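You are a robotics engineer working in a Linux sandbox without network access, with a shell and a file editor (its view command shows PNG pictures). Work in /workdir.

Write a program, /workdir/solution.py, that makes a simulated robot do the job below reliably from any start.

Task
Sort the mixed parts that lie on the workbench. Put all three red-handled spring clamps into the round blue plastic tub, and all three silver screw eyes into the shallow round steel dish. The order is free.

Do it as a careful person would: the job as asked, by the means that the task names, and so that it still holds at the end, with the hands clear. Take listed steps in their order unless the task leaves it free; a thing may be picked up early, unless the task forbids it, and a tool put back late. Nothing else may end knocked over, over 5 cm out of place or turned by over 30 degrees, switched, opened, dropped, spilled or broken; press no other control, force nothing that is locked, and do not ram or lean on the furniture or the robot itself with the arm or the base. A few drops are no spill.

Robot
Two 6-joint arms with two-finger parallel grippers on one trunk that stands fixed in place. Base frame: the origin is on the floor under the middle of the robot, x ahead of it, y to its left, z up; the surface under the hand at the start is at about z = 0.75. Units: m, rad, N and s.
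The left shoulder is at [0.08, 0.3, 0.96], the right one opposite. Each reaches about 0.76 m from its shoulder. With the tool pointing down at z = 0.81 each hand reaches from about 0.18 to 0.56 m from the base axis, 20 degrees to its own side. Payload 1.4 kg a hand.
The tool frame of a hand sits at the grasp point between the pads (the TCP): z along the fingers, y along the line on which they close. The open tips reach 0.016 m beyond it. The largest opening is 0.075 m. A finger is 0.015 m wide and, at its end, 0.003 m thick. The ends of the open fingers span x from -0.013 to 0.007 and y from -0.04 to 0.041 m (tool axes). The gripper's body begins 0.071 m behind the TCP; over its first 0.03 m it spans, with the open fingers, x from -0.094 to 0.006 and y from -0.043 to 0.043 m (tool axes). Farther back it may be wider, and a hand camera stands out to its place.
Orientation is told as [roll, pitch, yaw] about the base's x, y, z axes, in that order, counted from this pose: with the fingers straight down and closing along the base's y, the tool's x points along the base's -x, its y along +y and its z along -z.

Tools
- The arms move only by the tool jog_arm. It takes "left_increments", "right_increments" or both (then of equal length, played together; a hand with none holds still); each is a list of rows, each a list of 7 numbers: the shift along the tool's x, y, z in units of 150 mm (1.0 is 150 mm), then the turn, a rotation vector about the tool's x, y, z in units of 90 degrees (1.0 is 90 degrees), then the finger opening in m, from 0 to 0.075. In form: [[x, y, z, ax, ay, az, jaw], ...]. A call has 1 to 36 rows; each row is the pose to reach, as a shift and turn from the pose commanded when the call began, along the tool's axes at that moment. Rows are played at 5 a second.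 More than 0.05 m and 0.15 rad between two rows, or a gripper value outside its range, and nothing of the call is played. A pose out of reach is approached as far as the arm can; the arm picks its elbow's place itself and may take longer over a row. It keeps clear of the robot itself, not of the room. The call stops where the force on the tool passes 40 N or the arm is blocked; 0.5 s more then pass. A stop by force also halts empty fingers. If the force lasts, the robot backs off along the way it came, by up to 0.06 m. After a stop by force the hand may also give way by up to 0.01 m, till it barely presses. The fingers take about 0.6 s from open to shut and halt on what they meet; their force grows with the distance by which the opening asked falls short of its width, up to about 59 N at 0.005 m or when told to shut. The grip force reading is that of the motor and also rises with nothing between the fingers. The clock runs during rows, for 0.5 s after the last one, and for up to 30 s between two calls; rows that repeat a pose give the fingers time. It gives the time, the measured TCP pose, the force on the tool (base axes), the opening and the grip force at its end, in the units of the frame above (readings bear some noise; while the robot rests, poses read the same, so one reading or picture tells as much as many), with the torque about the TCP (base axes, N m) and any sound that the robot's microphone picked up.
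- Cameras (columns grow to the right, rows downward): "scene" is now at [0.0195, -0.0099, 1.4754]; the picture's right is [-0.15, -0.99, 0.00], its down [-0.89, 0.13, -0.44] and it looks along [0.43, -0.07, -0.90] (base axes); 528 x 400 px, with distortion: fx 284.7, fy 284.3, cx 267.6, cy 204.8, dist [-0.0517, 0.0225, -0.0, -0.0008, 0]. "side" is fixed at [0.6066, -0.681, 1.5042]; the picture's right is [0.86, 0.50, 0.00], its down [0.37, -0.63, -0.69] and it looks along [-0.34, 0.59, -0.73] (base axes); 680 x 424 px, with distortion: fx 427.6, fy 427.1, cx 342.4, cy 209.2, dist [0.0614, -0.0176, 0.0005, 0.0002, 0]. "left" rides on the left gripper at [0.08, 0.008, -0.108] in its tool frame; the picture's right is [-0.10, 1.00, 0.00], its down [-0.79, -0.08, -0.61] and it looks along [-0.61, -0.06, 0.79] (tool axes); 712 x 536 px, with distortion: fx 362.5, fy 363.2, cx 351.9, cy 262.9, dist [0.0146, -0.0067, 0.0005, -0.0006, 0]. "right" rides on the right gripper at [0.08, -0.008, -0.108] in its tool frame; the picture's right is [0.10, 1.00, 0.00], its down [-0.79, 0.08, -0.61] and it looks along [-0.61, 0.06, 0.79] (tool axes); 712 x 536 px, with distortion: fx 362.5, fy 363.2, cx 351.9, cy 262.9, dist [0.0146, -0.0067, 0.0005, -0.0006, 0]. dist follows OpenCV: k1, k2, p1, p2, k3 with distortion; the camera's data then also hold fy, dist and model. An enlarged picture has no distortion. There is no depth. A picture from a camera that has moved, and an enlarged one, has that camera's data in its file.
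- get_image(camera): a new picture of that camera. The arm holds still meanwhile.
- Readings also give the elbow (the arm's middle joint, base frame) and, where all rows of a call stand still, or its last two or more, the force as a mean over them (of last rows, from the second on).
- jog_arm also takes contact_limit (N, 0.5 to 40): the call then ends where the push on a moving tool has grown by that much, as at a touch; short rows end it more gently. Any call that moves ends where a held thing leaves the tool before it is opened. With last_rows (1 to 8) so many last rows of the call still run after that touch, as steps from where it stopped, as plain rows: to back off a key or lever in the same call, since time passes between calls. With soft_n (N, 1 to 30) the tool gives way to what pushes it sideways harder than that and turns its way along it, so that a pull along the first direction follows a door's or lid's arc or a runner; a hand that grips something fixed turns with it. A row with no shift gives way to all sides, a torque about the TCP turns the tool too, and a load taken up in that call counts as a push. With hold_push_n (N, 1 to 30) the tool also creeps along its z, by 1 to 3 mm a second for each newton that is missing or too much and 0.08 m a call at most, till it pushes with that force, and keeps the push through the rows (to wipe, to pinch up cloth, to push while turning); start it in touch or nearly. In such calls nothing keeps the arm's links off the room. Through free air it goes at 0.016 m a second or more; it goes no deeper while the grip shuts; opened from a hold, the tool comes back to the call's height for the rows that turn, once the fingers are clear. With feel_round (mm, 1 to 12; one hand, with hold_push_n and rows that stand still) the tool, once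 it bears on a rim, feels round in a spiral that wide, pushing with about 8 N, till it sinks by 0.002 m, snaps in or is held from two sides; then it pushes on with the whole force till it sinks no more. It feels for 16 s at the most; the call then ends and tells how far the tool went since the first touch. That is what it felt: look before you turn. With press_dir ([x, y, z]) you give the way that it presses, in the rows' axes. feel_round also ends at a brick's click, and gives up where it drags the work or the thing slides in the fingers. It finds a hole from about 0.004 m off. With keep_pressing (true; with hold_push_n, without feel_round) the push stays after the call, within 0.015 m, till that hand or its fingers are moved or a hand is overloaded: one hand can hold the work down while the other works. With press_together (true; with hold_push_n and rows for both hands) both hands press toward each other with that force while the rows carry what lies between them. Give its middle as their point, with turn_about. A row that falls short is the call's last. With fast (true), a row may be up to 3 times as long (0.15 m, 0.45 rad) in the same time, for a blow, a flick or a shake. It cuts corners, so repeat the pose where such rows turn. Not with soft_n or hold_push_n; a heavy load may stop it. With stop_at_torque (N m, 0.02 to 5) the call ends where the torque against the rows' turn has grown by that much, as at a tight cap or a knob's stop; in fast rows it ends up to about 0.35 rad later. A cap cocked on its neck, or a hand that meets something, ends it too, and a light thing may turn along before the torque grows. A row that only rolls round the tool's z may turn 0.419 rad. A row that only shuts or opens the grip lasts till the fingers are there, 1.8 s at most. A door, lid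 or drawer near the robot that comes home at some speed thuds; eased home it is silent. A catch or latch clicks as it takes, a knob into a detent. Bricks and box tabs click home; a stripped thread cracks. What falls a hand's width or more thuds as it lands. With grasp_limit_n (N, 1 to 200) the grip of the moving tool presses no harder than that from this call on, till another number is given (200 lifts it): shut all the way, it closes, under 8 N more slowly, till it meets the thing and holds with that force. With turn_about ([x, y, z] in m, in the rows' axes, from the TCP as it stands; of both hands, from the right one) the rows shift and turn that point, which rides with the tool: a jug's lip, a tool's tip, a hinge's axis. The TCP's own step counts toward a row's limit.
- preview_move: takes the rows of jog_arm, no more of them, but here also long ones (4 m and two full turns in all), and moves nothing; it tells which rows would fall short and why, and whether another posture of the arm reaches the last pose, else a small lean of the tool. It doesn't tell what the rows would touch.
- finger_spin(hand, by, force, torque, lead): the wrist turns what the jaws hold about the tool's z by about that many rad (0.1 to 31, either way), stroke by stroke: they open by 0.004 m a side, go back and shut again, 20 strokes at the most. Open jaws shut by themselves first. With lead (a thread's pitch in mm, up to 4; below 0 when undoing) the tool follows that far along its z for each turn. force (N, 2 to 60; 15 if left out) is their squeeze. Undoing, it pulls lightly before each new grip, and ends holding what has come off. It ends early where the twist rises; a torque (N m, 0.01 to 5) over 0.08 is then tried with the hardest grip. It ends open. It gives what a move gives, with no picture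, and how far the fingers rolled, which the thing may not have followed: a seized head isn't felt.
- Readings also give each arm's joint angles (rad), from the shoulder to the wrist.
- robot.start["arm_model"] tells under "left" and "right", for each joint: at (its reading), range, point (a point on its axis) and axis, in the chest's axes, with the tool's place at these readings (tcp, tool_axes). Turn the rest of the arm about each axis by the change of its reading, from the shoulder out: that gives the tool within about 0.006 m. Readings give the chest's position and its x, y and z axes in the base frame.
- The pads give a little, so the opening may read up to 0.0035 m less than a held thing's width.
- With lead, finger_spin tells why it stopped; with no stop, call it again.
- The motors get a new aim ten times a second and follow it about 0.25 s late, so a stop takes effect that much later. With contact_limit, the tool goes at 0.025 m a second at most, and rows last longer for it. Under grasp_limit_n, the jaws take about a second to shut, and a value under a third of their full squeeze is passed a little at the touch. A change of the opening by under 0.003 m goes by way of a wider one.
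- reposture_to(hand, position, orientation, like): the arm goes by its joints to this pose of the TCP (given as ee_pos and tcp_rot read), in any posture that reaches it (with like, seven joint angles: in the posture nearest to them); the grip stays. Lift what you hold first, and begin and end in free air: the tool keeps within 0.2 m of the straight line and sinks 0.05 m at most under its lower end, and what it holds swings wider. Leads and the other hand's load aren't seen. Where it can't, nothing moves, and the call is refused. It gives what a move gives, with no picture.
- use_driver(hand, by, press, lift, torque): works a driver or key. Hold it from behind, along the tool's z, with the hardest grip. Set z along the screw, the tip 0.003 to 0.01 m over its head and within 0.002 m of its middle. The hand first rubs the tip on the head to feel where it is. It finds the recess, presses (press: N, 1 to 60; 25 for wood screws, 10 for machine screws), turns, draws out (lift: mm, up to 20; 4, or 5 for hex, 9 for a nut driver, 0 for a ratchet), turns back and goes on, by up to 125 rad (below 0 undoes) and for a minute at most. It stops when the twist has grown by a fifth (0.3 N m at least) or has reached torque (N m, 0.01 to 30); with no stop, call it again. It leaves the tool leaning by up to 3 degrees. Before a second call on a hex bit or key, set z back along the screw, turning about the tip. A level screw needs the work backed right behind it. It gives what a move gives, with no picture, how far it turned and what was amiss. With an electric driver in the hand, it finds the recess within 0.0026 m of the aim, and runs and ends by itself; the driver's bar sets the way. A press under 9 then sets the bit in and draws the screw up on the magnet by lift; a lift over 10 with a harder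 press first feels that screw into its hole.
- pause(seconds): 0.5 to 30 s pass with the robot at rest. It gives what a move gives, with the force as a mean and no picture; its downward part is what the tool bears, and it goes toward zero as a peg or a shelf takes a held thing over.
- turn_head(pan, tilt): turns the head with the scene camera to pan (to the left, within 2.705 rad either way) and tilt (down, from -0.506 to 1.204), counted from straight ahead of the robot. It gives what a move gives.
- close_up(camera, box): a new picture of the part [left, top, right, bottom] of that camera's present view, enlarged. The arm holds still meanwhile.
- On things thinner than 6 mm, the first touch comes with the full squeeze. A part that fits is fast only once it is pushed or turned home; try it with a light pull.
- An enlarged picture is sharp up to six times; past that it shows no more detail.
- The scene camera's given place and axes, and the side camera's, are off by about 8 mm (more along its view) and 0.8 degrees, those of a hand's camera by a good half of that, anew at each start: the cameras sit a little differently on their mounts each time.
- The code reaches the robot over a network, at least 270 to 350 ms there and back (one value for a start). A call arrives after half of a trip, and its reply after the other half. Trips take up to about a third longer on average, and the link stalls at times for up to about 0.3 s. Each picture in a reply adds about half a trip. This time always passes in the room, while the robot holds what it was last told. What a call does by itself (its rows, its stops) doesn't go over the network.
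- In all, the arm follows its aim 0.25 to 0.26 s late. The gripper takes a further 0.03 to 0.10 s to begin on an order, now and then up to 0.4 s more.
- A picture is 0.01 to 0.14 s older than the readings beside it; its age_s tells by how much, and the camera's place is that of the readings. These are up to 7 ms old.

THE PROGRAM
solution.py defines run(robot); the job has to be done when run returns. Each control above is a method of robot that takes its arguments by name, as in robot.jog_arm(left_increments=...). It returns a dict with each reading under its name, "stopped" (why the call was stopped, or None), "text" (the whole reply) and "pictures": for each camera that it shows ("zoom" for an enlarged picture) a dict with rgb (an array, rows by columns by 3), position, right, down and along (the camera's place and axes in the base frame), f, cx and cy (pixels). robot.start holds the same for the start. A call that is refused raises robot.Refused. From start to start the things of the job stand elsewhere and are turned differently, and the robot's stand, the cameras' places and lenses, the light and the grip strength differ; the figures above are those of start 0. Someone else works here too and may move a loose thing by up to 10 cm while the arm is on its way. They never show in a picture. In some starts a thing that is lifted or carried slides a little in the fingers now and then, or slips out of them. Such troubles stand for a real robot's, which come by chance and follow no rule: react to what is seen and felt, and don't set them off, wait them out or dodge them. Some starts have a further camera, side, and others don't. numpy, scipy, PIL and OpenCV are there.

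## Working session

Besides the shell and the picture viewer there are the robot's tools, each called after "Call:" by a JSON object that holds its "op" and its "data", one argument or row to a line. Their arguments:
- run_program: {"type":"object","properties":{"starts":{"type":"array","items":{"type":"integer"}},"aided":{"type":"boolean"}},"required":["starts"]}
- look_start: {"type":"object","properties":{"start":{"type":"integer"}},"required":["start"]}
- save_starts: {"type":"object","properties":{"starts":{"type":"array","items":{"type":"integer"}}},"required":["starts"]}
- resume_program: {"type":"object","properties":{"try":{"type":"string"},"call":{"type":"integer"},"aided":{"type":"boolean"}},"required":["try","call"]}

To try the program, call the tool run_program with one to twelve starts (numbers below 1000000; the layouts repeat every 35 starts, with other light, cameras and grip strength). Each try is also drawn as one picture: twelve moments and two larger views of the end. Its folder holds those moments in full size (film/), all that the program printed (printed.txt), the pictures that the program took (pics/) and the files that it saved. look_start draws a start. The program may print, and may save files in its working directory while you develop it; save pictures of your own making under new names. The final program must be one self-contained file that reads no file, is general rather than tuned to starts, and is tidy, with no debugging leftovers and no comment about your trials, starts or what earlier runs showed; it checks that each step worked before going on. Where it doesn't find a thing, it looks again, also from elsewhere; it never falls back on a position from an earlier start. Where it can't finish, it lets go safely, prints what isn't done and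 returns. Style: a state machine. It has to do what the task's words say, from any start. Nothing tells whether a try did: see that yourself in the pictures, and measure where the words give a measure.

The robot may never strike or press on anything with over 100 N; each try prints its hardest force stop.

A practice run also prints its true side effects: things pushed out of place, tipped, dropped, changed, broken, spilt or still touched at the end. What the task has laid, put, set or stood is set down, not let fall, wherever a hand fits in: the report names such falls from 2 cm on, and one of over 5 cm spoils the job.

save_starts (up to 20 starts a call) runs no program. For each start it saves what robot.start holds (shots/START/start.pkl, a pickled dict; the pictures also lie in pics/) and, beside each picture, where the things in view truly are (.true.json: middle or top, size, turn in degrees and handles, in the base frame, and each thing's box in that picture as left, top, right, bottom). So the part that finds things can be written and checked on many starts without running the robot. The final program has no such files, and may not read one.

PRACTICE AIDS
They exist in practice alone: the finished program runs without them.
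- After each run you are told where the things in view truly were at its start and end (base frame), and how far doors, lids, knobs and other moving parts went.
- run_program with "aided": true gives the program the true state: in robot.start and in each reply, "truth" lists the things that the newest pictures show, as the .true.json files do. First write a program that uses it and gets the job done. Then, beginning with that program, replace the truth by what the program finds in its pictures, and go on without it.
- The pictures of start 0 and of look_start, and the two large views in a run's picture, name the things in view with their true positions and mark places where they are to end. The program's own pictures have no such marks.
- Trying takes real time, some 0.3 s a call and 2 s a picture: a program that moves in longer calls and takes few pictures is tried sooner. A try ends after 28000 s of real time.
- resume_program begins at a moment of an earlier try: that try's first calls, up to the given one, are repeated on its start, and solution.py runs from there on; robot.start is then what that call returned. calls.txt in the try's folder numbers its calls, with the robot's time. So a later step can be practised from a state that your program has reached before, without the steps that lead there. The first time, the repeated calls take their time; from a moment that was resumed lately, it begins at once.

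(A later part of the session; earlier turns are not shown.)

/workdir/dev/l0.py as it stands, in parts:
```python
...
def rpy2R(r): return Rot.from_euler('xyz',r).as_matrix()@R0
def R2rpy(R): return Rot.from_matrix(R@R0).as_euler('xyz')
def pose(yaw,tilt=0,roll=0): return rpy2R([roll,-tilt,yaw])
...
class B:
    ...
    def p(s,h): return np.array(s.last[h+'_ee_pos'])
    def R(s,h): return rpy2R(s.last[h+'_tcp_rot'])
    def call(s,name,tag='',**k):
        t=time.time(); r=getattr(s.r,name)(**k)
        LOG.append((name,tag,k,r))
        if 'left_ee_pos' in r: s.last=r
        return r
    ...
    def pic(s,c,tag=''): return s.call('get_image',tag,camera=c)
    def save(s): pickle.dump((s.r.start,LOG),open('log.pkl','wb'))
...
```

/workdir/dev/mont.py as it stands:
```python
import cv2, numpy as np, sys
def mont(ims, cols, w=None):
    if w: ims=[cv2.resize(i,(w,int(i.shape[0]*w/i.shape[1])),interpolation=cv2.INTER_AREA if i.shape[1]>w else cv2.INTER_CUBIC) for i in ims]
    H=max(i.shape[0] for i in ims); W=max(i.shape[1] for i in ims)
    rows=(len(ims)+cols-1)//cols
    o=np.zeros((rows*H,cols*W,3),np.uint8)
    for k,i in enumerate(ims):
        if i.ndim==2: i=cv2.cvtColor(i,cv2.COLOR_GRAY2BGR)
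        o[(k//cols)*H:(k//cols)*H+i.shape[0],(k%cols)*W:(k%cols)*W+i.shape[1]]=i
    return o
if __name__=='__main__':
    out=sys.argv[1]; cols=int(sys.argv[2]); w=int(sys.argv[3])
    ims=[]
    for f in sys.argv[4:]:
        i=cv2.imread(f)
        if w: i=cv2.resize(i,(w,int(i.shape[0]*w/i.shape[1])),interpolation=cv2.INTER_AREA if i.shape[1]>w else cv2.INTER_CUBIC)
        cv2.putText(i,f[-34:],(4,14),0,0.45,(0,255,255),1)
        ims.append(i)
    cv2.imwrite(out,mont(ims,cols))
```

View /workdir/dev/m1.png

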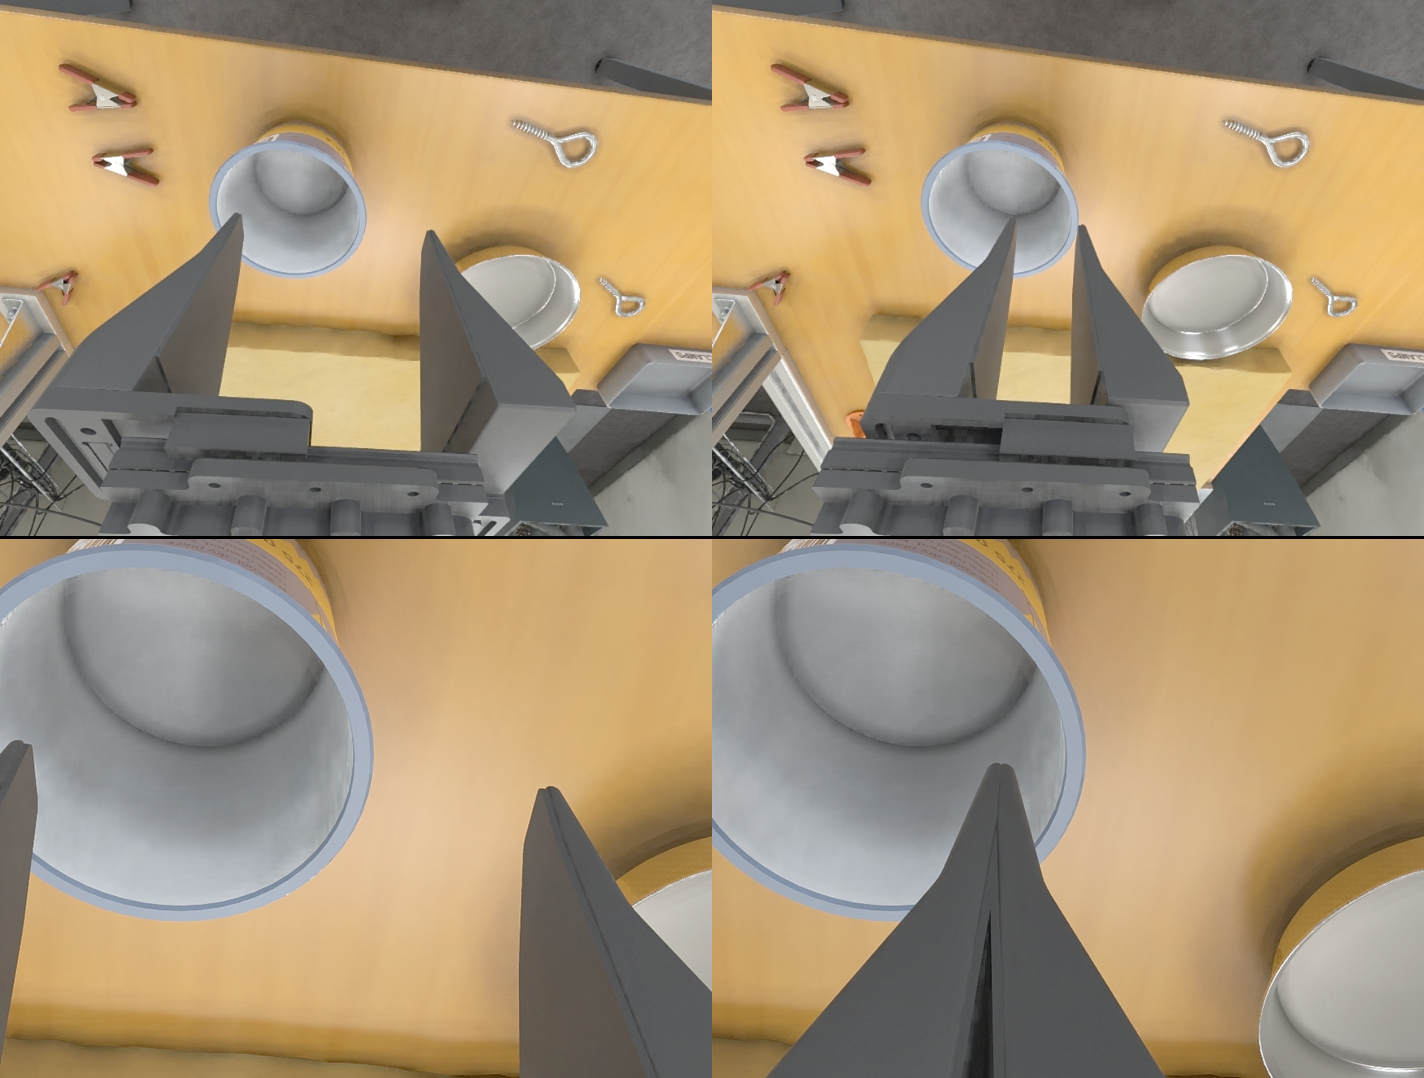

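```bash
cd /workdir; cat > dev/geo2.py <<'E'
import sys; sys.path.insert(0,'dev')
from l0 import *
st,L=pickle.load(open('runs/003_start6/log.pkl','rb'))
for h in ('left','right'):
  c=st['pictures'][h];p=np.array(st[h+'_ee_pos']);R=rpy2R(st[h+'_tcp_rot'])
  print(h,R.T@(c['position']-p),[ (R.T@c[k]).round(4) for k in('right','down','along')])
C=R.T@(c['position']-p);A=R.T@np.c_[c['right'],c['down'],c['along']]
def ray(u,v): return A@[(u-c['cx'])/c['f'],(v-c['cy'])/c['f'],1]
def tri(a,b,s):
    d=np.array([0,s*(.0745-.0247)/2,0]); M=np.c_[ray(*a),-ray(*b)]; t=np.linalg.lstsq(M,d,rcond=None)[0]
    P=C+ray(*a)*t[0]-[0,s*.0745/2,0]; return (P*1000).round(1)
print('R tip',tri((430,230),(369,225),1),'L tip',tri((239,213),(303,219),-1))
print('R base outer',tri((576,408),(476,403),1),'R base inner',tri((499,403),(410,400),1))
print('L base outer',tri((50,390),(163,393),-1),'L base inner',tri((135,390),(237,393),-1))
print('R knee',tri((545,352),(465,365),1))
E
python3 dev/geo2.py
python3 - <<'E'
import cv2,numpy as np,sys
sys.path.insert(0,'/workdir/dev')
from mont import mont
P='/workdir/runs/003_start6/pics/'
ims=[cv2.imread(P+f+'.png')[190:536] for f in ('021_right','032_right')]
ims=[cv2.resize((255*(i/255.)**.5).astype('u1'),None,fx=2,fy=2,interpolation=cv2.INTER_CUBIC) for i in ims]
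cv2.imwrite('/workdir/dev/m1.png',mont(ims,1))
E
```

```text
left [ 0.08065357  0.0078107  -0.10762381] [array([-9.710e-02,  9.952e-01, -2.000e-04]), array([-0.7867, -0.0768, -0.6125]), array([-0.6097, -0.0592,  0.7904])]
right [ 0.07894595 -0.00907396 -0.10747814] [array([0.0976, 0.9952, 0.0011]), array([-0.7863,  0.0777, -0.6129]), array([-0.6101,  0.0589,  0.79  ])]
R tip [ 2.9 -7.2 16.8] L tip [ 3.7 -8.8 16.1]
R base outer [  2.9  15.7 -59.5] R base inner [ -8.4   2.9 -52.2]
L base outer [ -0.8 -33.  -60.2] L base inner [ -6.1 -17.7 -55.8]
R knee [  0.5  17.2 -40.7]
```

View /workdir/dev/m1.png

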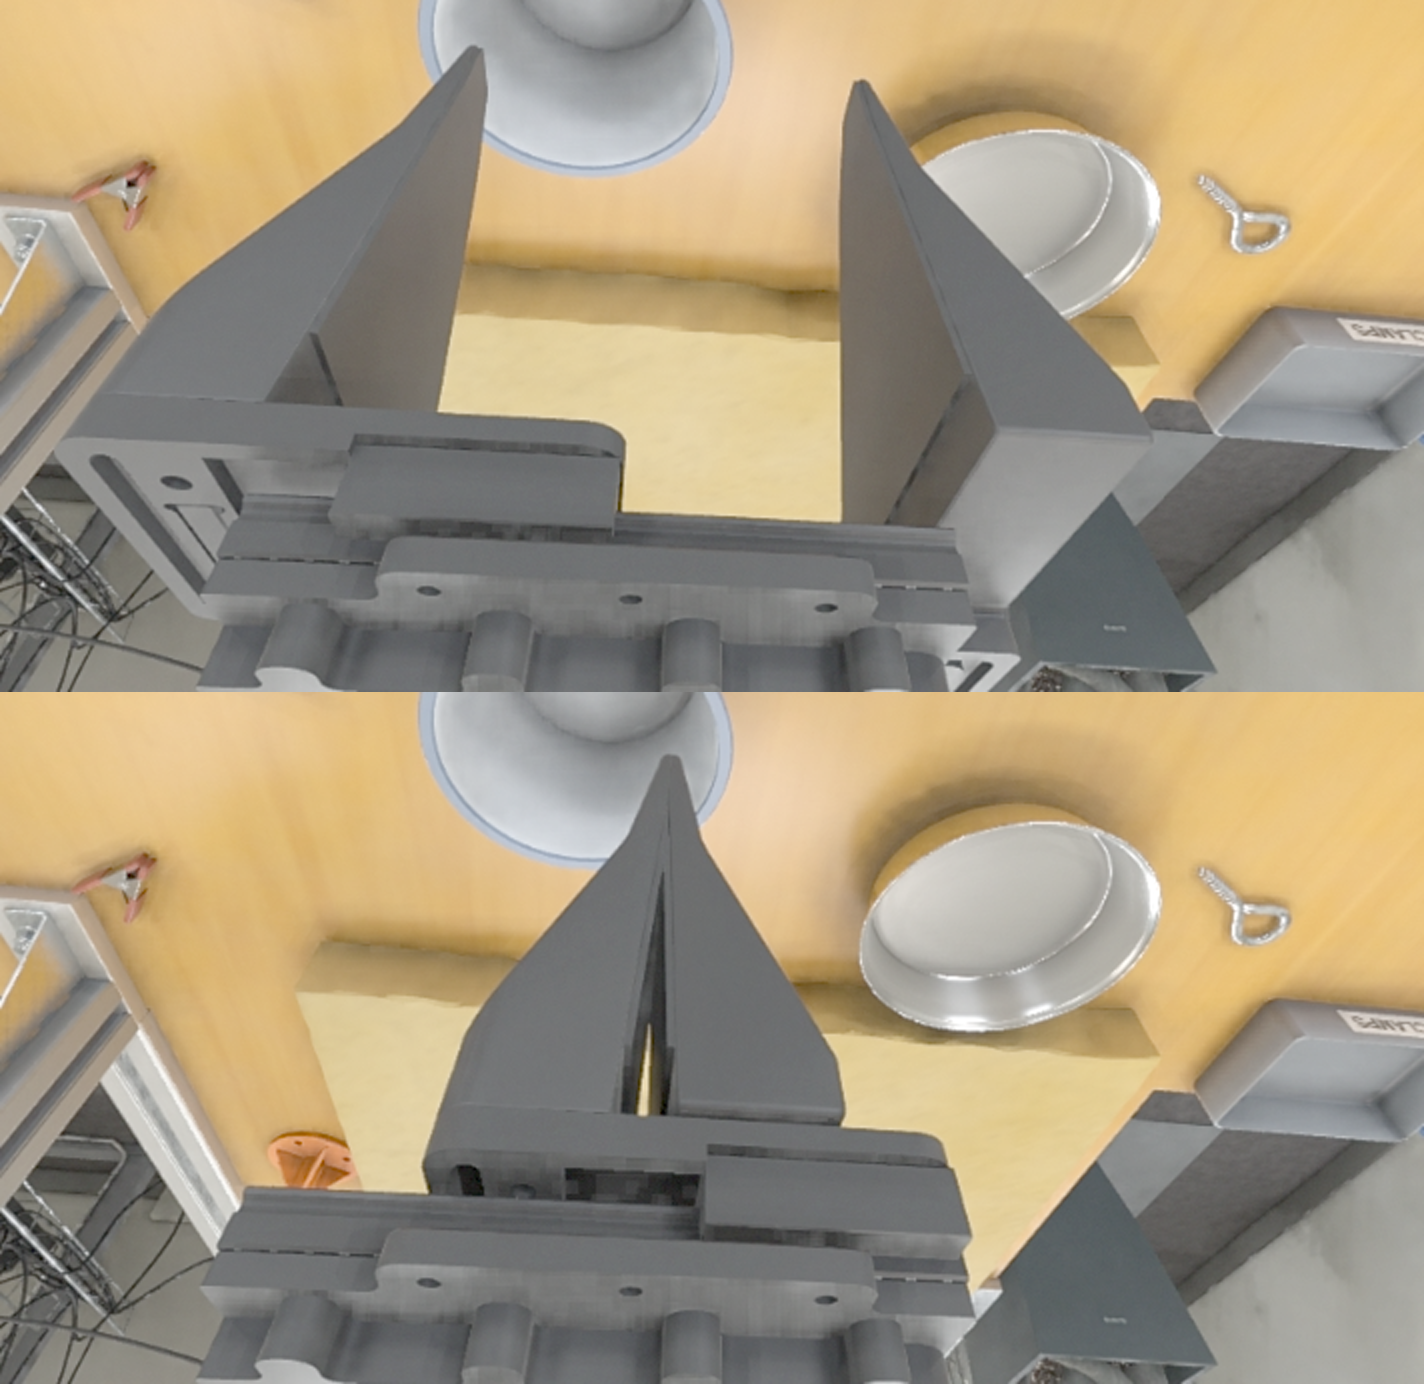

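```bash
cd /workdir; cat > dev/e3.py <<'E'
def run(robot):
    b=B(robot)
    def rep(h,p,R,tag=''):
        r=b.call('reposture_to',tag,hand=h,position=list(map(float,p)),orientation=list(map(float,R2rpy(R))))
        print(tag,h,'t',r['clock'],'err',((b.p(h)-p)*1000).round(1),r['stopped'])
    def tr(r,name):
        T=r['truth']; T=T['things'] if isinstance(T,dict) else T
        print('   ',[(t['centre'],t.get('yaw',t.get('now')),t.get('tilt')) for t in T if name in t['name']])
    TIP=np.array([0,0,.016])
    def tip(h): return b.p(h)+b.R(h)@TIP
    def go(h,p,R,**k):
        r=b.go(h,np.array(p)-R@TIP,R,**k); print('      tip',tip(h).round(4)); return r
    try:
        rep('left',[.15,.55,1.0],pose(1.2))
        h='right'
        for xy,yaw,lim,off in (([.282,-.247],np.radians(165-180),15,0),([.348,-.307],np.radians(114-180),200,0)):
            R=pose(yaw,.3)
            go(h,[*xy,.88],R,jaw=.05)
            go(h,[*xy,.775],R,step=.02); b.pic(h)
            go(h,[*xy,.735],R,step=.005,contact_limit=5,tag='touch'); b.pic(h)
            for k in range(2):
                b.call('jog_arm',right_increments=[[*(R.T@[0,0,-.003]/.15),0,0,0,.05]]*3); print('press',tip(h).round(4),b.last['right_mean force'] if 'right_mean force' in b.last else b.last['right_ft_force'])
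            for k in range(2):
                b.call('jog_arm',right_increments=[[*(R.T@[0,0,.003]/.15),0,0,0,.05]]*3); print('unpress',tip(h).round(4),b.last['right_ft_force'])
            r=b.call('jog_arm',right_increments=[[0,0,0,0,0,0,0]]*2,grasp_limit_n=lim); b.jaw[h]=0; print(r['right_gripper_width'],r['right_gripper_force'],r['stopped'],tip(h))
            tr(b.pic(h),'clamp ')
            go(h,[*xy,.88],R,step=.02); tr(b.pic(h),'clamp')
            R=pose(.3,.45); c=np.array([.436,-.138])+.004*np.array([np.cos(.3),np.sin(.3)])
            go(h,[*c,.88],R); go(h,[*c,.85],R); b.pic(h)
            go(h,[*c,.80],R,step=.01); b.pic(h)
            go(h,[*c,.755],R,step=.005,contact_limit=4,tag='intub'); r=b.pic(h); tr(r,'spring'); tr(r,'tub')
            b.call('close_up',camera='side',box=[340,170,500,290])
            go(h,tip(h),b.R(h),jaw=.032); r=b.pic(h); tr(r,'spring'); tr(r,'tub')
            go(h,[*c,.88],R,step=.02)
        rep('right',[.15,-.55,1.0],pose(-1.2))
        h='left'
        xy=np.array([.284,.212]); R=pose(np.radians(-74),.2)
        rep(h,[*xy,.92],R)
        go(h,[*xy,.775],R,jaw=.05,step=.02); b.pic(h)
        go(h,[*xy,.735],R,step=.005,contact_limit=5,tag='touch'); b.pic(h)
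        r=b.call('jog_arm',left_increments=[[0,0,0,0,0,0,0]]*2); b.jaw[h]=0; print(r['left_gripper_width'],r['left_gripper_force'],r['stopped'],tip(h))
        go(h,[*xy,.88],R,step=.02); tr(b.pic(h),'screw')
        R=pose(-.5,.2); c=[.44,.113]
        go(h,[*c,.85],R); b.pic(h); go(h,[*c,.785],R,step=.02)
        go(h,[*c,.745],R,step=.005,contact_limit=4,tag='indish'); tr(b.pic(h),'screw')
        go(h,tip(h),b.R(h),jaw=.045); go(h,[*c,.88],R,step=.02); tr(b.pic(h),'screw')
        rep('left',[.15,.55,1.0],pose(1.2))
        b.call('close_up',camera='scene',box=[160,130,330,230])
    finally: b.save()
E
cat dev/l0.py dev/e3.py > solution.py
```

```text
(no output)
```

Call:
{"op": "run_program", "data": {
  "starts": [0],
  "aided": true
}}

```text
start 0: the program ran to its end; ended at 98 s after 68 calls; force stops 0; side effects: none; picture: runs/004_start0/film.png
truly, at the start (base frame, m): spring clamp middle [0.28, -0.255, 0.756], turned 153.0 degrees; nut tub middle [0.436, -0.138, 0.792], turned -163.0 degrees; spring clamp middle [0.441, -0.399, 0.756], turned 165.0 degrees; spring clamp middle [0.341, -0.312, 0.756], turned 102.0 degrees; screw eye middle [0.427, 0.283, 0.753], turned 48.0 degrees; steel parts dish middle [0.44, 0.113, 0.771], turned -71.0 degrees; screw eye middle [0.317, -0.042, 0.753], turned 82.0 degrees; screw eye middle [0.284, 0.212, 0.753], turned -74.0 degrees; clamp lever middle [0.286, -0.24, 0.756], turned to -0.0 degrees (shut 0.0, open 27.0); clamp lever middle [0.356, -0.307, 0.756], turned to -0.0 degrees (shut 0.0, open 27.0); clamp tray middle [0.562, 0.36, 0.766], turned -90.0 degrees; clamp lever middle [0.445, -0.384, 0.756], turned to -0.0 degrees (shut 0.0, open 27.0); eye tray middle [0.562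, 0.515, 0.766], turned -90.0 degrees
truly, at the end (base frame, m): spring clamp middle [0.28, -0.255, 0.756], turned 153.0 degrees; nut tub middle [0.345, -0.186, 0.792], turned -162.0 degrees; spring clamp middle [0.441, -0.399, 0.756], turned 165.0 degrees; spring clamp middle [0.451, -0.139, 0.756], turned -165.0 degrees; screw eye middle [0.427, 0.283, 0.753], turned 48.0 degrees; steel parts dish middle [0.44, 0.113, 0.771], turned -71.0 degrees; screw eye middle [0.317, -0.042, 0.753], turned 82.0 degrees; screw eye middle [0.432, 0.121, 0.767], turned -27.0 degrees; clamp lever middle [0.445, -0.384, 0.756], turned to -0.0 degrees (shut 0.0, open 27.0); clamp lever middle [0.286, -0.24, 0.756], turned to -0.0 degrees (shut 0.0, open 27.0)
truly, parts that move: clamp lever turns from 0 (shut) to 27 (open) degrees: -0 at the start, -0 to -0 on the way, -0 at the end; clamp lever turns from 0 (shut) to 27 (open) degrees: -0 at the start, -0 to -0 on the way, -0 at the end; clamp lever turns from 0 (shut) to 27 (open) degrees: -0 at the start, -0 to -0 on the way, -0 at the end; capture button slides from 0 (shut) to 2 (open) mm: -0 at the start, -0 to -0 on the way, -0 at the end; clamp lever turns from 0 (shut) to 27 (open) degrees: 25.5 at the start, 25.5 to 25.5 on the way, 25.5 at the end; clamp lever turns from 0 (shut) to 27 (open) degrees: 25.4 at the start, 25.4 to 25.4 on the way, 25.4 at the end; clamp lever turns from 0 (shut) to 27 (open) degrees: 25.2 at the start, 25.2 to 25.2 on the way, 25.2 at the end; clamp lever turns from 0 (shut) to 27 (open) degrees: 25.2 at the start, 25.2 to 25.2 on the way, 25.2 at the end
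0.1362  0.7576]
    [([0.28, -0.255, 0.756], 153.0, 0), ([0.441, -0.399, 0.756], 165.0, 0), ([0.442, -0.138, 0.767], -150.0, 12)]
    [([0.345, -0.186, 0.792], -162.0, 0)]
 right t 67.0 err mm [-0.3  0.4  0. ] rot deg [-0.1 -0.   0. ] F [-0.2, 0.3, -1.1] w 0.0321 0.1 None []
      tip [ 0.4371 -0.1358  0.7576]
    [([0.28, -0.255, 0.756], 153.0, 0), ([0.441, -0.399, 0.756], 165.0, 0), ([0.451, -0.139, 0.756], -165.0, 0)]
    [([0.345, -0.186, 0.792], -162.0, 0)]
 right t 69.8 err mm [-2.8  0.7 -6. ] rot deg [-0.1  0.8  0.3] F [-1.4, -0.3, -2.8] w 0.0321 0.0 None []
      tip [ 0.4368 -0.1361  0.8739]
 right t 71.9 err [-0.3  0.1 -4.5] None
 left t 74.0 err [0.7 0.7 0.1] None
 left t 76.2 err mm [ 1.4 -2.4  1.6] rot deg [-0.2 -0.4 -0.5] F [-0.7, -1.0, 2.6] w 0.0501 0.1 None []
      tip [0.2855 0.2096 0.7766]
touch left t 79.1 err mm [-2.2 -0.4 16.3] rot deg [ 0.1  0.6 -0.1] F [0.8, -0.7, 0.0] w 0.0501 0.0 stopped in row 8 (left hand): the force on the tool changed by as much as was asked; the commanded pose now lies on the row's line, as far along as the tool got []
      tip [0.2816 0.2117 0.7513]
0.0047 58.6 None [0.28163646 0.21088647 0.75130362]
 left t 83.5 err mm [-2.2  2.6 -3.4] rot deg [0.1 0.7 0.2] F [0.5, -0.3, -2.3] w 0.0047 59.1 None []
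      tip [0.2816 0.2147 0.8766]
    [([0.427, 0.283, 0.753], 48.0, 0), ([0.317, -0.042, 0.753], 82.0, 0), ([0.278, 0.224, 0.878], -73.0, 1)]
 left t 86.3 err mm [ 4.  -2.3  8.8] rot deg [-0.7 -0.9 -0.1] F [-6.9, 4.5, -1.0] w 0.0047 58.9 None []
      tip [0.4442 0.1105 0.8589]
 left t 88.5 err mm [-0.1 -0.2  3.7] rot deg [ 0.1 -0.3  0.1] F [-4.9, 3.4, 1.4] w 0.0047 59.3 None []
      tip [0.44   0.1128 0.7887]
indish left t 90.6 err mm [-1.3  1.1 22.4] rot deg [0.3 0.2 0.1] F [-2.0, 0.6, 0.7] w 0.0047 58.5 stopped in row 6 (left hand): the force on the tool changed by as much as was asked; the commanded pose now lies on the row's line, as far along as the tool got []
      tip [0.4386 0.1142 0.7674]
    [([0.427, 0.283, 0.753], 48.0, 0), ([0.317, -0.042, 0.753], 82.0, 0), ([0.432, 0.121, 0.769], -27.0, 2)]
 left t 92.4 err mm [0.2 0.5 0. ] rot deg [ 0.  -0.   0.1] F [1.7, -0.4, 0.2] w 0.0451 0.1 None []
      tip [0.4388 0.1147 0.7674]
 left t 94.4 err mm [-1.2  1.8 -9.9] rot deg [0.6 0.9 0.1] F [0.1, 0.2, -2.3] w 0.0451 0.0 None []
      tip [0.4385 0.1149 0.8701]
    [([0.427, 0.283, 0.753], 48.0, 0), ([0.317, -0.042, 0.753], 82.0, 0), ([0.432, 0.121, 0.767], -27.0, 0)]
 left t 97.0 err [-0.1  3.2 -1.8] None
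```

```bash
cd /workdir; head -72 runs/004_start0/printed.txt | cut -c1-210; P=runs/004_start0/pics; python3 dev/mont.py dev/m1.png 4 420 $(ls $P/*.png | tail -n +5)
```

```text
 left t 1.8 err [0.2 1.9 3.5] None
 right t 3.6 err mm [0.7 3.  2.8] rot deg [0.3 0.6 0.4] F [3.3, 2.7, 2.3] w 0.05 0.0 None []
      tip [ 0.2825 -0.2439  0.8828]
 right t 5.7 err mm [ 1.3 -1.  -0.1] rot deg [ 0.1 -0.7 -0.3] F [-0.6, 1.2, 3.8] w 0.05 0.1 None []
      tip [ 0.2835 -0.248   0.775 ]
touch right t 7.5 err mm [ 1.6 -0.9 36.4] rot deg [ 0.1 -0.7 -0.3] F [-0.7, 0.5, 3.2] w 0.05 0.0 None []
      tip [ 0.2838 -0.2479  0.7715]
press [ 0.2837 -0.2479  0.7714] [-0.3, 0.4, 2.4]
press [ 0.2836 -0.2479  0.7714] [0.1, 0.3, 1.7]
unpress [ 0.2815 -0.2485  0.771 ] [0.5, 1.9, -1.9]
unpress [ 0.2795 -0.2492  0.7729] [0.7, -0.7, -1.9]
0.0 45.4 None [ 0.28044494 -0.24968712  0.77434327]
    [([0.286, -0.24, 0.756], -0.0, None), ([0.356, -0.307, 0.756], -0.0, None), ([0.445, -0.384, 0.756], -0.0, None)]
 right t 19.5 err mm [-1.9 -0.1 -2.9] rot deg [-0.3  0.3 -0.1] F [1.9, -1.7, -3.0] w 0.0 44.9 None []
      tip [ 0.28   -0.2472  0.8771]
    [([0.28, -0.255, 0.756], 153.0, 0), ([0.441, -0.399, 0.756], 165.0, 0), ([0.341, -0.312, 0.756], 102.0, 0), ([0.286, -0.24, 0.756], -0.0, None), ([0.356, -0.307, 0.756], -0.0, None), ([0.445, -0.384, 0.756]
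 right t 22.2 err mm [ 1.7 -3.5  7.3] rot deg [-0.2 -0.3 -0.5] F [-6.9, -4.0, -1.1] w 0.0 45.7 None []
      tip [ 0.4416 -0.1404  0.8873]
 right t 23.4 err mm [3.7 1.3 3.1] rot deg [ 0.3 -1.   0.1] F [1.3, -0.6, 2.6] w 0.0 45.2 None []
      tip [ 0.4438 -0.1355  0.8532]
 right t 26.0 err mm [-1.3  1.7  0.2] rot deg [0.2 0.1 0.4] F [-2.5, -1.3, 3.4] w 0.0 45.7 None []
      tip [ 0.4385 -0.135   0.8002]
intub right t 29.7 err mm [-1.3  1.3  3.1] rot deg [0.  0.3 0.3] F [1.2, 0.5, -0.8] w 0.0 45.2 stopped in row 10 (right hand): the force on the tool changed by as much as was asked; the commanded pose now lies 
      tip [ 0.4385 -0.1355  0.7581]
    [([0.28, -0.255, 0.756], 153.0, 0), ([0.441, -0.399, 0.756], 165.0, 0), ([0.341, -0.312, 0.756], 102.0, 0)]
    [([0.347, -0.187, 0.792], -162.0, 0)]
 right t 32.0 err mm [0.  0.1 0. ] rot deg [-0.1 -0.   0. ] F [1.4, 1.2, -0.9] w 0.0317 0.1 None []
      tip [ 0.4385 -0.1354  0.7581]
    [([0.28, -0.255, 0.756], 153.0, 0), ([0.441, -0.399, 0.756], 165.0, 0), ([0.341, -0.312, 0.756], 102.0, 0)]
    [([0.347, -0.187, 0.792], -162.0, 0)]
 right t 34.7 err mm [-0.2  0.5 -5. ] rot deg [-0.1  0.4  0.2] F [0.3, -0.5, -2.0] w 0.0317 0.0 None []
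      tip [ 0.4395 -0.1363  0.8749]
 right t 38.1 err mm [-0.2  2.   3.9] rot deg [ 0.4 -0.3  0.5] F [-0.1, 1.0, -1.4] w 0.0499 0.1 None []
      tip [ 0.3479 -0.3049  0.8839]
 right t 40.1 err mm [ 2.2 -1.3  3.9] rot deg [ 0.2 -0.8 -0.5] F [0.6, 1.1, 3.5] w 0.0499 0.1 None []
      tip [ 0.3504 -0.3083  0.7789]
touch right t 43.1 err mm [ 0.1 -1.2 15.4] rot deg [ 0.1 -0.2 -0.5] F [1.7, -0.4, -0.1] w 0.0499 0.1 stopped in row 8 (right hand): the force on the tool changed by as much as was asked; the commanded pose now 
      tip [ 0.3481 -0.3082  0.7504]
press [ 0.3477 -0.3082  0.7501] [-1.46, -0.8, 3.64]
press [ 0.3477 -0.3082  0.7501] [-4.07, -0.33, 7.69]
unpress [ 0.3477 -0.3082  0.7501] [-3.9, -1.3, 5.4]
unpress [ 0.3477 -0.3082  0.7502] [-1.9, -0.3, 0.8]
0.0168 59.8 None [ 0.34733823 -0.3086568   0.75041474]
    [([0.356, -0.308, 0.757], 25.5, None), ([0.286, -0.24, 0.756], -0.0, None), ([0.445, -0.384, 0.756], -0.0, None)]
 right t 53.5 err mm [-3.7 -1.  -8.3] rot deg [-0.1  1.  -0.2] F [-0.4, -0.1, -3.5] w 0.0168 58.9 None []
      tip [ 0.344  -0.3081  0.8717]
    [([0.28, -0.255, 0.756], 153.0, 0), ([0.441, -0.399, 0.756], 165.0, 0), ([0.339, -0.314, 0.877], 126.0, 1), ([0.352, -0.308, 0.877], 25.4, None), ([0.286, -0.24, 0.756], -0.0, None), ([0.445, -0.384, 0.756]
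 right t 57.5 err mm [ 0.1 -2.9  8.4] rot deg [-0.3 -0.7 -0.3] F [-0.3, -0.7, -0.2] w 0.0168 59.1 None []
      tip [ 0.4401 -0.1398  0.8885]
 right t 58.7 err mm [4.8 3.3 3.8] rot deg [ 0.1 -0.6  0.2] F [0.4, -0.5, 2.1] w 0.0168 58.7 None []
      tip [ 0.4448 -0.1335  0.8539]
 right t 61.2 err mm [0.1 0.2 0.3] rot deg [ 0.1 -0.1  0. ] F [-0.6, 0.4, 2.3] w 0.0168 59.0 None []
      tip [ 0.44   -0.1366  0.8003]
intub right t 64.8 err mm [-2.3  0.7  2.7] rot deg [-0.1  0.4  0.2] F [-0.8, 0.2, 0.5] w 0.0168 59.5 stopped in row 10 (right hand): the force on the tool changed by as much as was asked; the commanded pose now
      tip [ 0.4374 -0.1362  0.7576]
    [([0.28, -0.255, 0.756], 153.0, 0), ([0.441, -0.399, 0.756], 165.0, 0), ([0.442, -0.138, 0.767], -150.0, 12)]
    [([0.345, -0.186, 0.792], -162.0, 0)]
 right t 67.0 err mm [-0.3  0.4  0. ] rot deg [-0.1 -0.   0. ] F [-0.2, 0.3, -1.1] w 0.0321 0.1 None []
      tip [ 0.4371 -0.1358  0.7576]
    [([0.28, -0.255, 0.756], 153.0, 0), ([0.441, -0.399, 0.756], 165.0, 0), ([0.451, -0.139, 0.756], -165.0, 0)]
    [([0.345, -0.186, 0.792], -162.0, 0)]
 right t 69.8 err mm [-2.8  0.7 -6. ] rot deg [-0.1  0.8  0.3] F [-1.4, -0.3, -2.8] w 0.0321 0.0 None []
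      tip [ 0.4368 -0.1361  0.8739]
 right t 71.9 err [-0.3  0.1 -4.5] None
 left t 74.0 err [0.7 0.7 0.1] None
 left t 76.2 err mm [ 1.4 -2.4  1.6] rot deg [-0.2 -0.4 -0.5] F [-0.7, -1.0, 2.6] w 0.0501 0.1 None []
      tip [0.2855 0.2096 0.7766]
touch left t 79.1 err mm [-2.2 -0.4 16.3] rot deg [ 0.1  0.6 -0.1] F [0.8, -0.7, 0.0] w 0.0501 0.0 stopped in row 8 (left hand): the force on the tool changed by as much as was asked; the commanded pose now lie
      tip [0.2816 0.2117 0.7513]
0.0047 58.6 None [0.28163646 0.21088647 0.75130362]
 left t 83.5 err mm [-2.2  2.6 -3.4] rot deg [0.1 0.7 0.2] F [0.5, -0.3, -2.3] w 0.0047 59.1 None []
      tip [0.2816 0.2147 0.8766]
```

View /workdir/dev/m1.png

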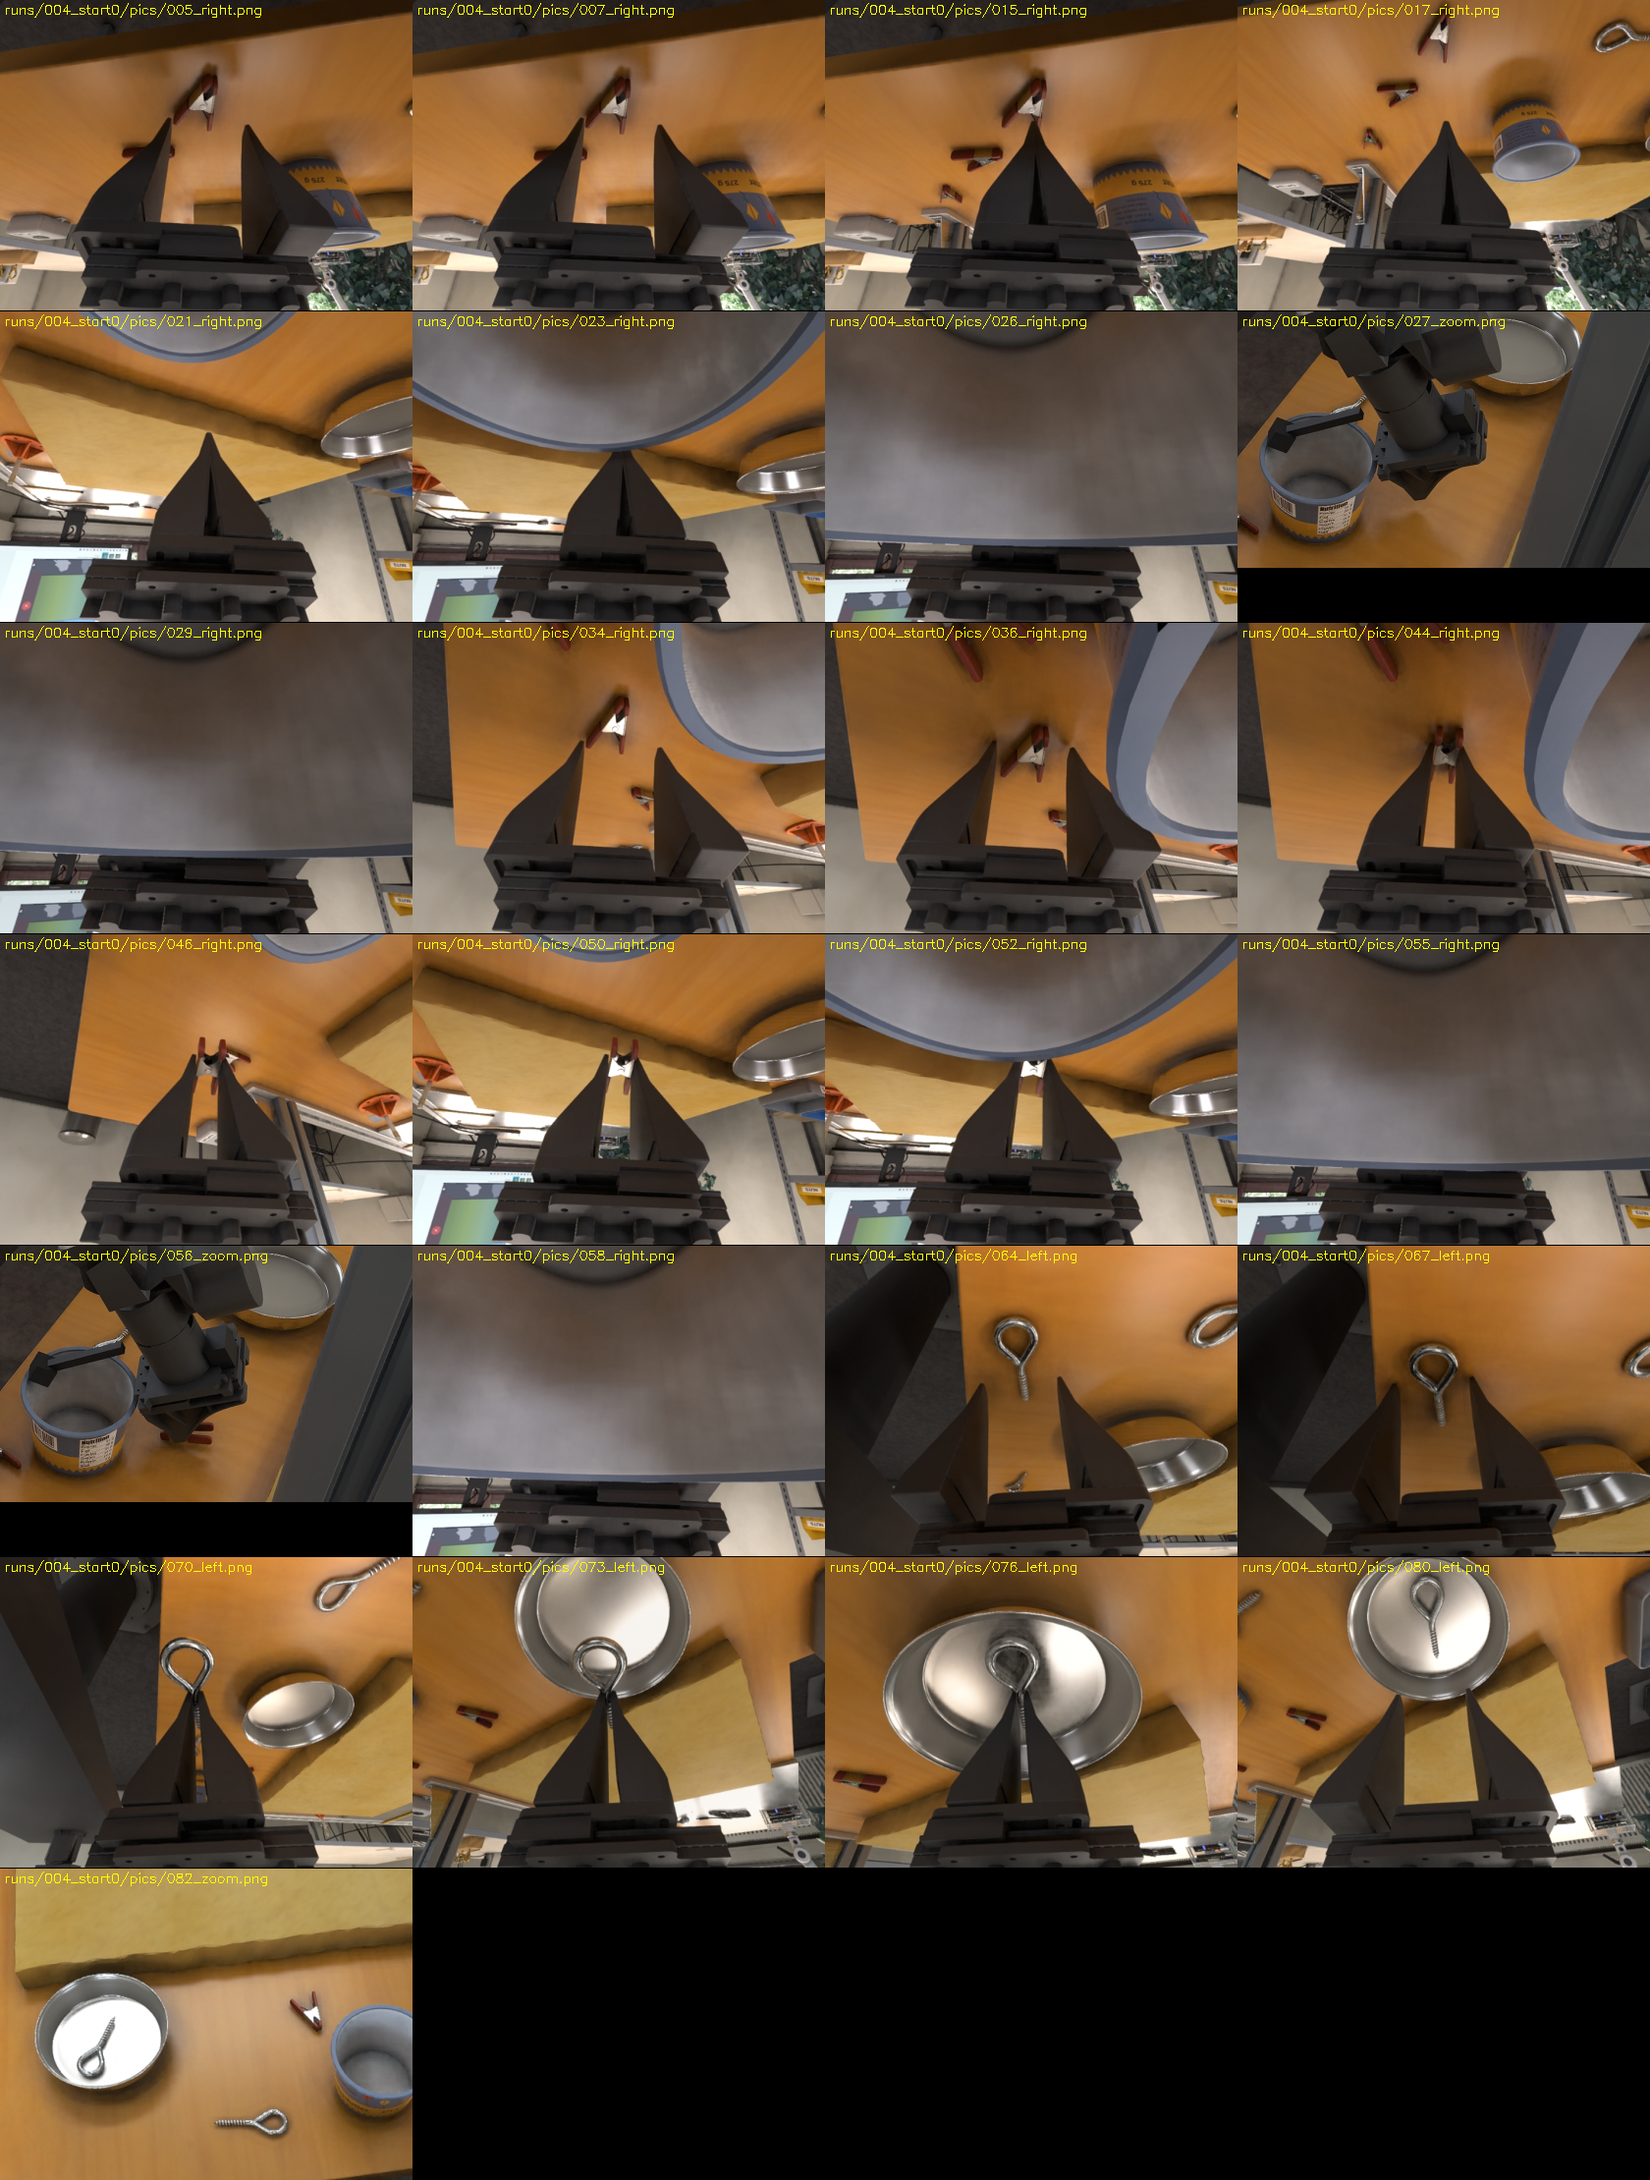

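```bash
cd /workdir; python3 - <<'E'
import pickle
st,L=pickle.load(open('runs/004_start0/log.pkl','rb'))
seen=set()
for i,(n,t,k,r) in enumerate(L):
    for l in r['text'].split('\n'):
        if not l.startswith(('left_','right_','clock','chest','head','taken')) and l not in seen: seen.add(l); print(i,n,t,l[:400])
print(L[4][3]['text'])
print([ (i,r['clock'],r['right_ft_force'],r.get('right_mean force')) for i,(n,t,k,r) in enumerate(L) if 'clock' in r][:12])
print(L[3][3]['truth'] if 0 else type(L[3][3]['truth']))
E
```

```text
1 jog_arm  right joints allow a turn about the tool's z of: [1.571, -2.793]
2 jog_arm  right joints allow a turn about the tool's z of: [1.571, -2.443]
4 jog_arm touch right hand out of reach, approached as far as the arm can: row 2 (row 2: the arm would meet the robot's body; short by 0.007 m and 0.0 rad)
4 jog_arm touch right joints allow a turn about the tool's z of: [1.571, 0.0]
6 jog_arm  right hand out of reach, approached as far as the arm can: row 1 (row 1: the arm would meet the robot's body; short by 0.003 m and 0.0 rad)
10 jog_arm  right joints allow a turn about the tool's z of: [1.571, -2.618]
14 jog_arm  right joints allow a turn about the tool's z of: [1.92, -2.269]
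19 jog_arm intub stopped in row 10 (right hand): the force on the tool changed by as much as was asked; the commanded pose now lies on the row's line, as far along as the tool got
21 close_up  3.53 times; it has an f, cx and cy of its own
25 jog_arm  right joints allow a turn about the tool's z of: [0.873, -3.491]
28 jog_arm touch stopped in row 8 (right hand): the force on the tool changed by as much as was asked; the commanded pose now lies on the row's line, as far along as the tool got
34 jog_arm  heard: thud
51 jog_arm  left joints allow a turn about the tool's z of: [1.047, -3.142]
53 jog_arm touch stopped in row 8 (left hand): the force on the tool changed by as much as was asked; the commanded pose now lies on the row's line, as far along as the tool got
58 jog_arm  left joints allow a turn about the tool's z of: [2.094, -2.094]
61 jog_arm indish stopped in row 6 (left hand): the force on the tool changed by as much as was asked; the commanded pose now lies on the row's line, as far along as the tool got
67 close_up  3.08 times; it has an f, cx and cy of its own
clock: 7.5
left_ee_pos: [0.15, 0.5516, 1.0029]
left_tcp_rot: [0.011, -0.016, 1.201]
left_ft_force: [1.0, -0.9, 0.8]
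left_torque: [0.02, 0.04, 0.03]
left_gripper_width: 0.0752
left_gripper_force: 0.0
left_joint angles: [-1.218, 0.138, 0.0, 1.585, 1.403, 1.58, -0.017]
left_elbow: [0.0785, 0.3531, 1.222]
right_ee_pos: [0.279, -0.2467, 0.7867]
right_tcp_rot: [0.005, -0.312, -0.269]
right_ft_force: [-0.7, 0.5, 3.2]
right_torque: [0.0, 0.08, -0.01]
right_gripper_width: 0.05
right_gripper_force: 0.0
right_joint angles: [0.257, 0.058, 0.0, 2.63, 0.178, 1.723, 0.504]
right_elbow: [0.095, -0.2884, 1.2238]
right hand out of reach, approached as far as the arm can: row 2 (row 2: the arm would meet the robot's body; short by 0.007 m and 0.0 rad)
right joints allow a turn about the tool's z of: [1.571, 0.0]
chest position: [-0.0001, 0.0, 0.96]
chest axes: [[1.0, 0.0, 0.0], [0.0, 1.0, 0.0], [0.0, 0.0, 1.0]]
head pan, tilt: [-0.15, 1.121]
[(0, 1.8, [0.1, 0.0, -0.4], None), (1, 3.6, [3.3, 2.7, 2.3], None), (2, 5.7, [-0.6, 1.2, 3.8], None), (4, 7.5, [-0.7, 0.5, 3.2], None), (6, 9.0, [-0.3, 0.4, 2.4], None), (7, 10.1, [0.1, 0.3, 1.7], None), (8, 11.5, [0.5, 1.9, -1.9], [0.51, 1.01, -1.79]), (9, 13.0, [0.7, -0.7, -1.9], [1.1, 0.61, -3.0]), (10, 17.0, [0.5, 0.5, -1.4], [0.17, 0.37, -1.12]), (12, 19.5, [1.9, -1.7, -3.0], None), (14, 22.2, [-6.9, -4.0, -1.1], None), (15, 23.4, [1.3, -0.6, 2.6], None)]
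<class 'list'>
```

```bash
cd /workdir
cat > dev/shape.py <<'E'
import sys; sys.path.insert(0,'dev')
from l0 import *
from mont import mont
def proj(c,P):
    d=P-c['position']; z=d@c['along']
    return c['cx']+c['f']*(d@c['right'])/z,c['cy']+c['f']*(d@c['down'])/z
def top(c,xy,z,yaw,S=8,H=50):
    a,b=np.meshgrid(np.arange(-H*S,H*S)/S/1000,np.arange(-H*S//2,H*S//2)/S/1000); cs,sn=np.cos(yaw),np.sin(yaw)
    P=np.stack([xy[0]+a*cs+b*sn,xy[1]+a*sn-b*cs,a*0+z],-1); u,v=proj(c,P)
    im=cv2.remap(c['rgb'][...,::-1],u.astype('f4'),v.astype('f4'),cv2.INTER_CUBIC)
    im=(255*(im/255.)**.7).astype('u1')
    for x in range(-40,50,10):
        cv2.line(im,((x+H)*S,0),((x+H)*S,9999),(255,0,0) if x==0 else (255,200,0),1)
        cv2.line(im,(0,(x+H//2)*S),(9999,(x+H//2)*S),(255,0,0) if x==0 else (255,200,0),1)
    return im
st,L=pickle.load(open('runs/002_start0/log.pkl','rb'))
hp=[r['pictures']['right'] for n,t,k,r in L if 'right' in r['pictures']]
z=[r['pictures']['zoom'] for n,t,k,r in L if 'zoom' in r['pictures']]
st,L=pickle.load(open('runs/003_start6/log.pkl','rb'))
z6=[r['pictures']['zoom'] for n,t,k,r in L if 'zoom' in r['pictures']]
st,L=pickle.load(open('runs/004_start0/log.pkl','rb'))
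lp=[r['pictures']['left'] for n,t,k,r in L if 'left' in r['pictures']]
rd=np.radians
cv2.imwrite('dev/m1.png',mont([top(hp[0],(.279,-.247),.762,rd(165)),top(z[2],(.279,-.247),.762,rd(165)),top(z[0],(.347,-.309),.762,rd(114)),top(z6[1],(.402,-.34),.762,rd(-80)),top(z6[1],(.33,.025),.7535,rd(-104)),top(z6[1],(.49,.177),.7535,rd(-122)),top(lp[0],(.284,.212),.7535,rd(-74)),top(lp[1],(.284,.212),.7535,rd(-74))],2))
E
python3 dev/shape.py
```

```text
(no output)
```

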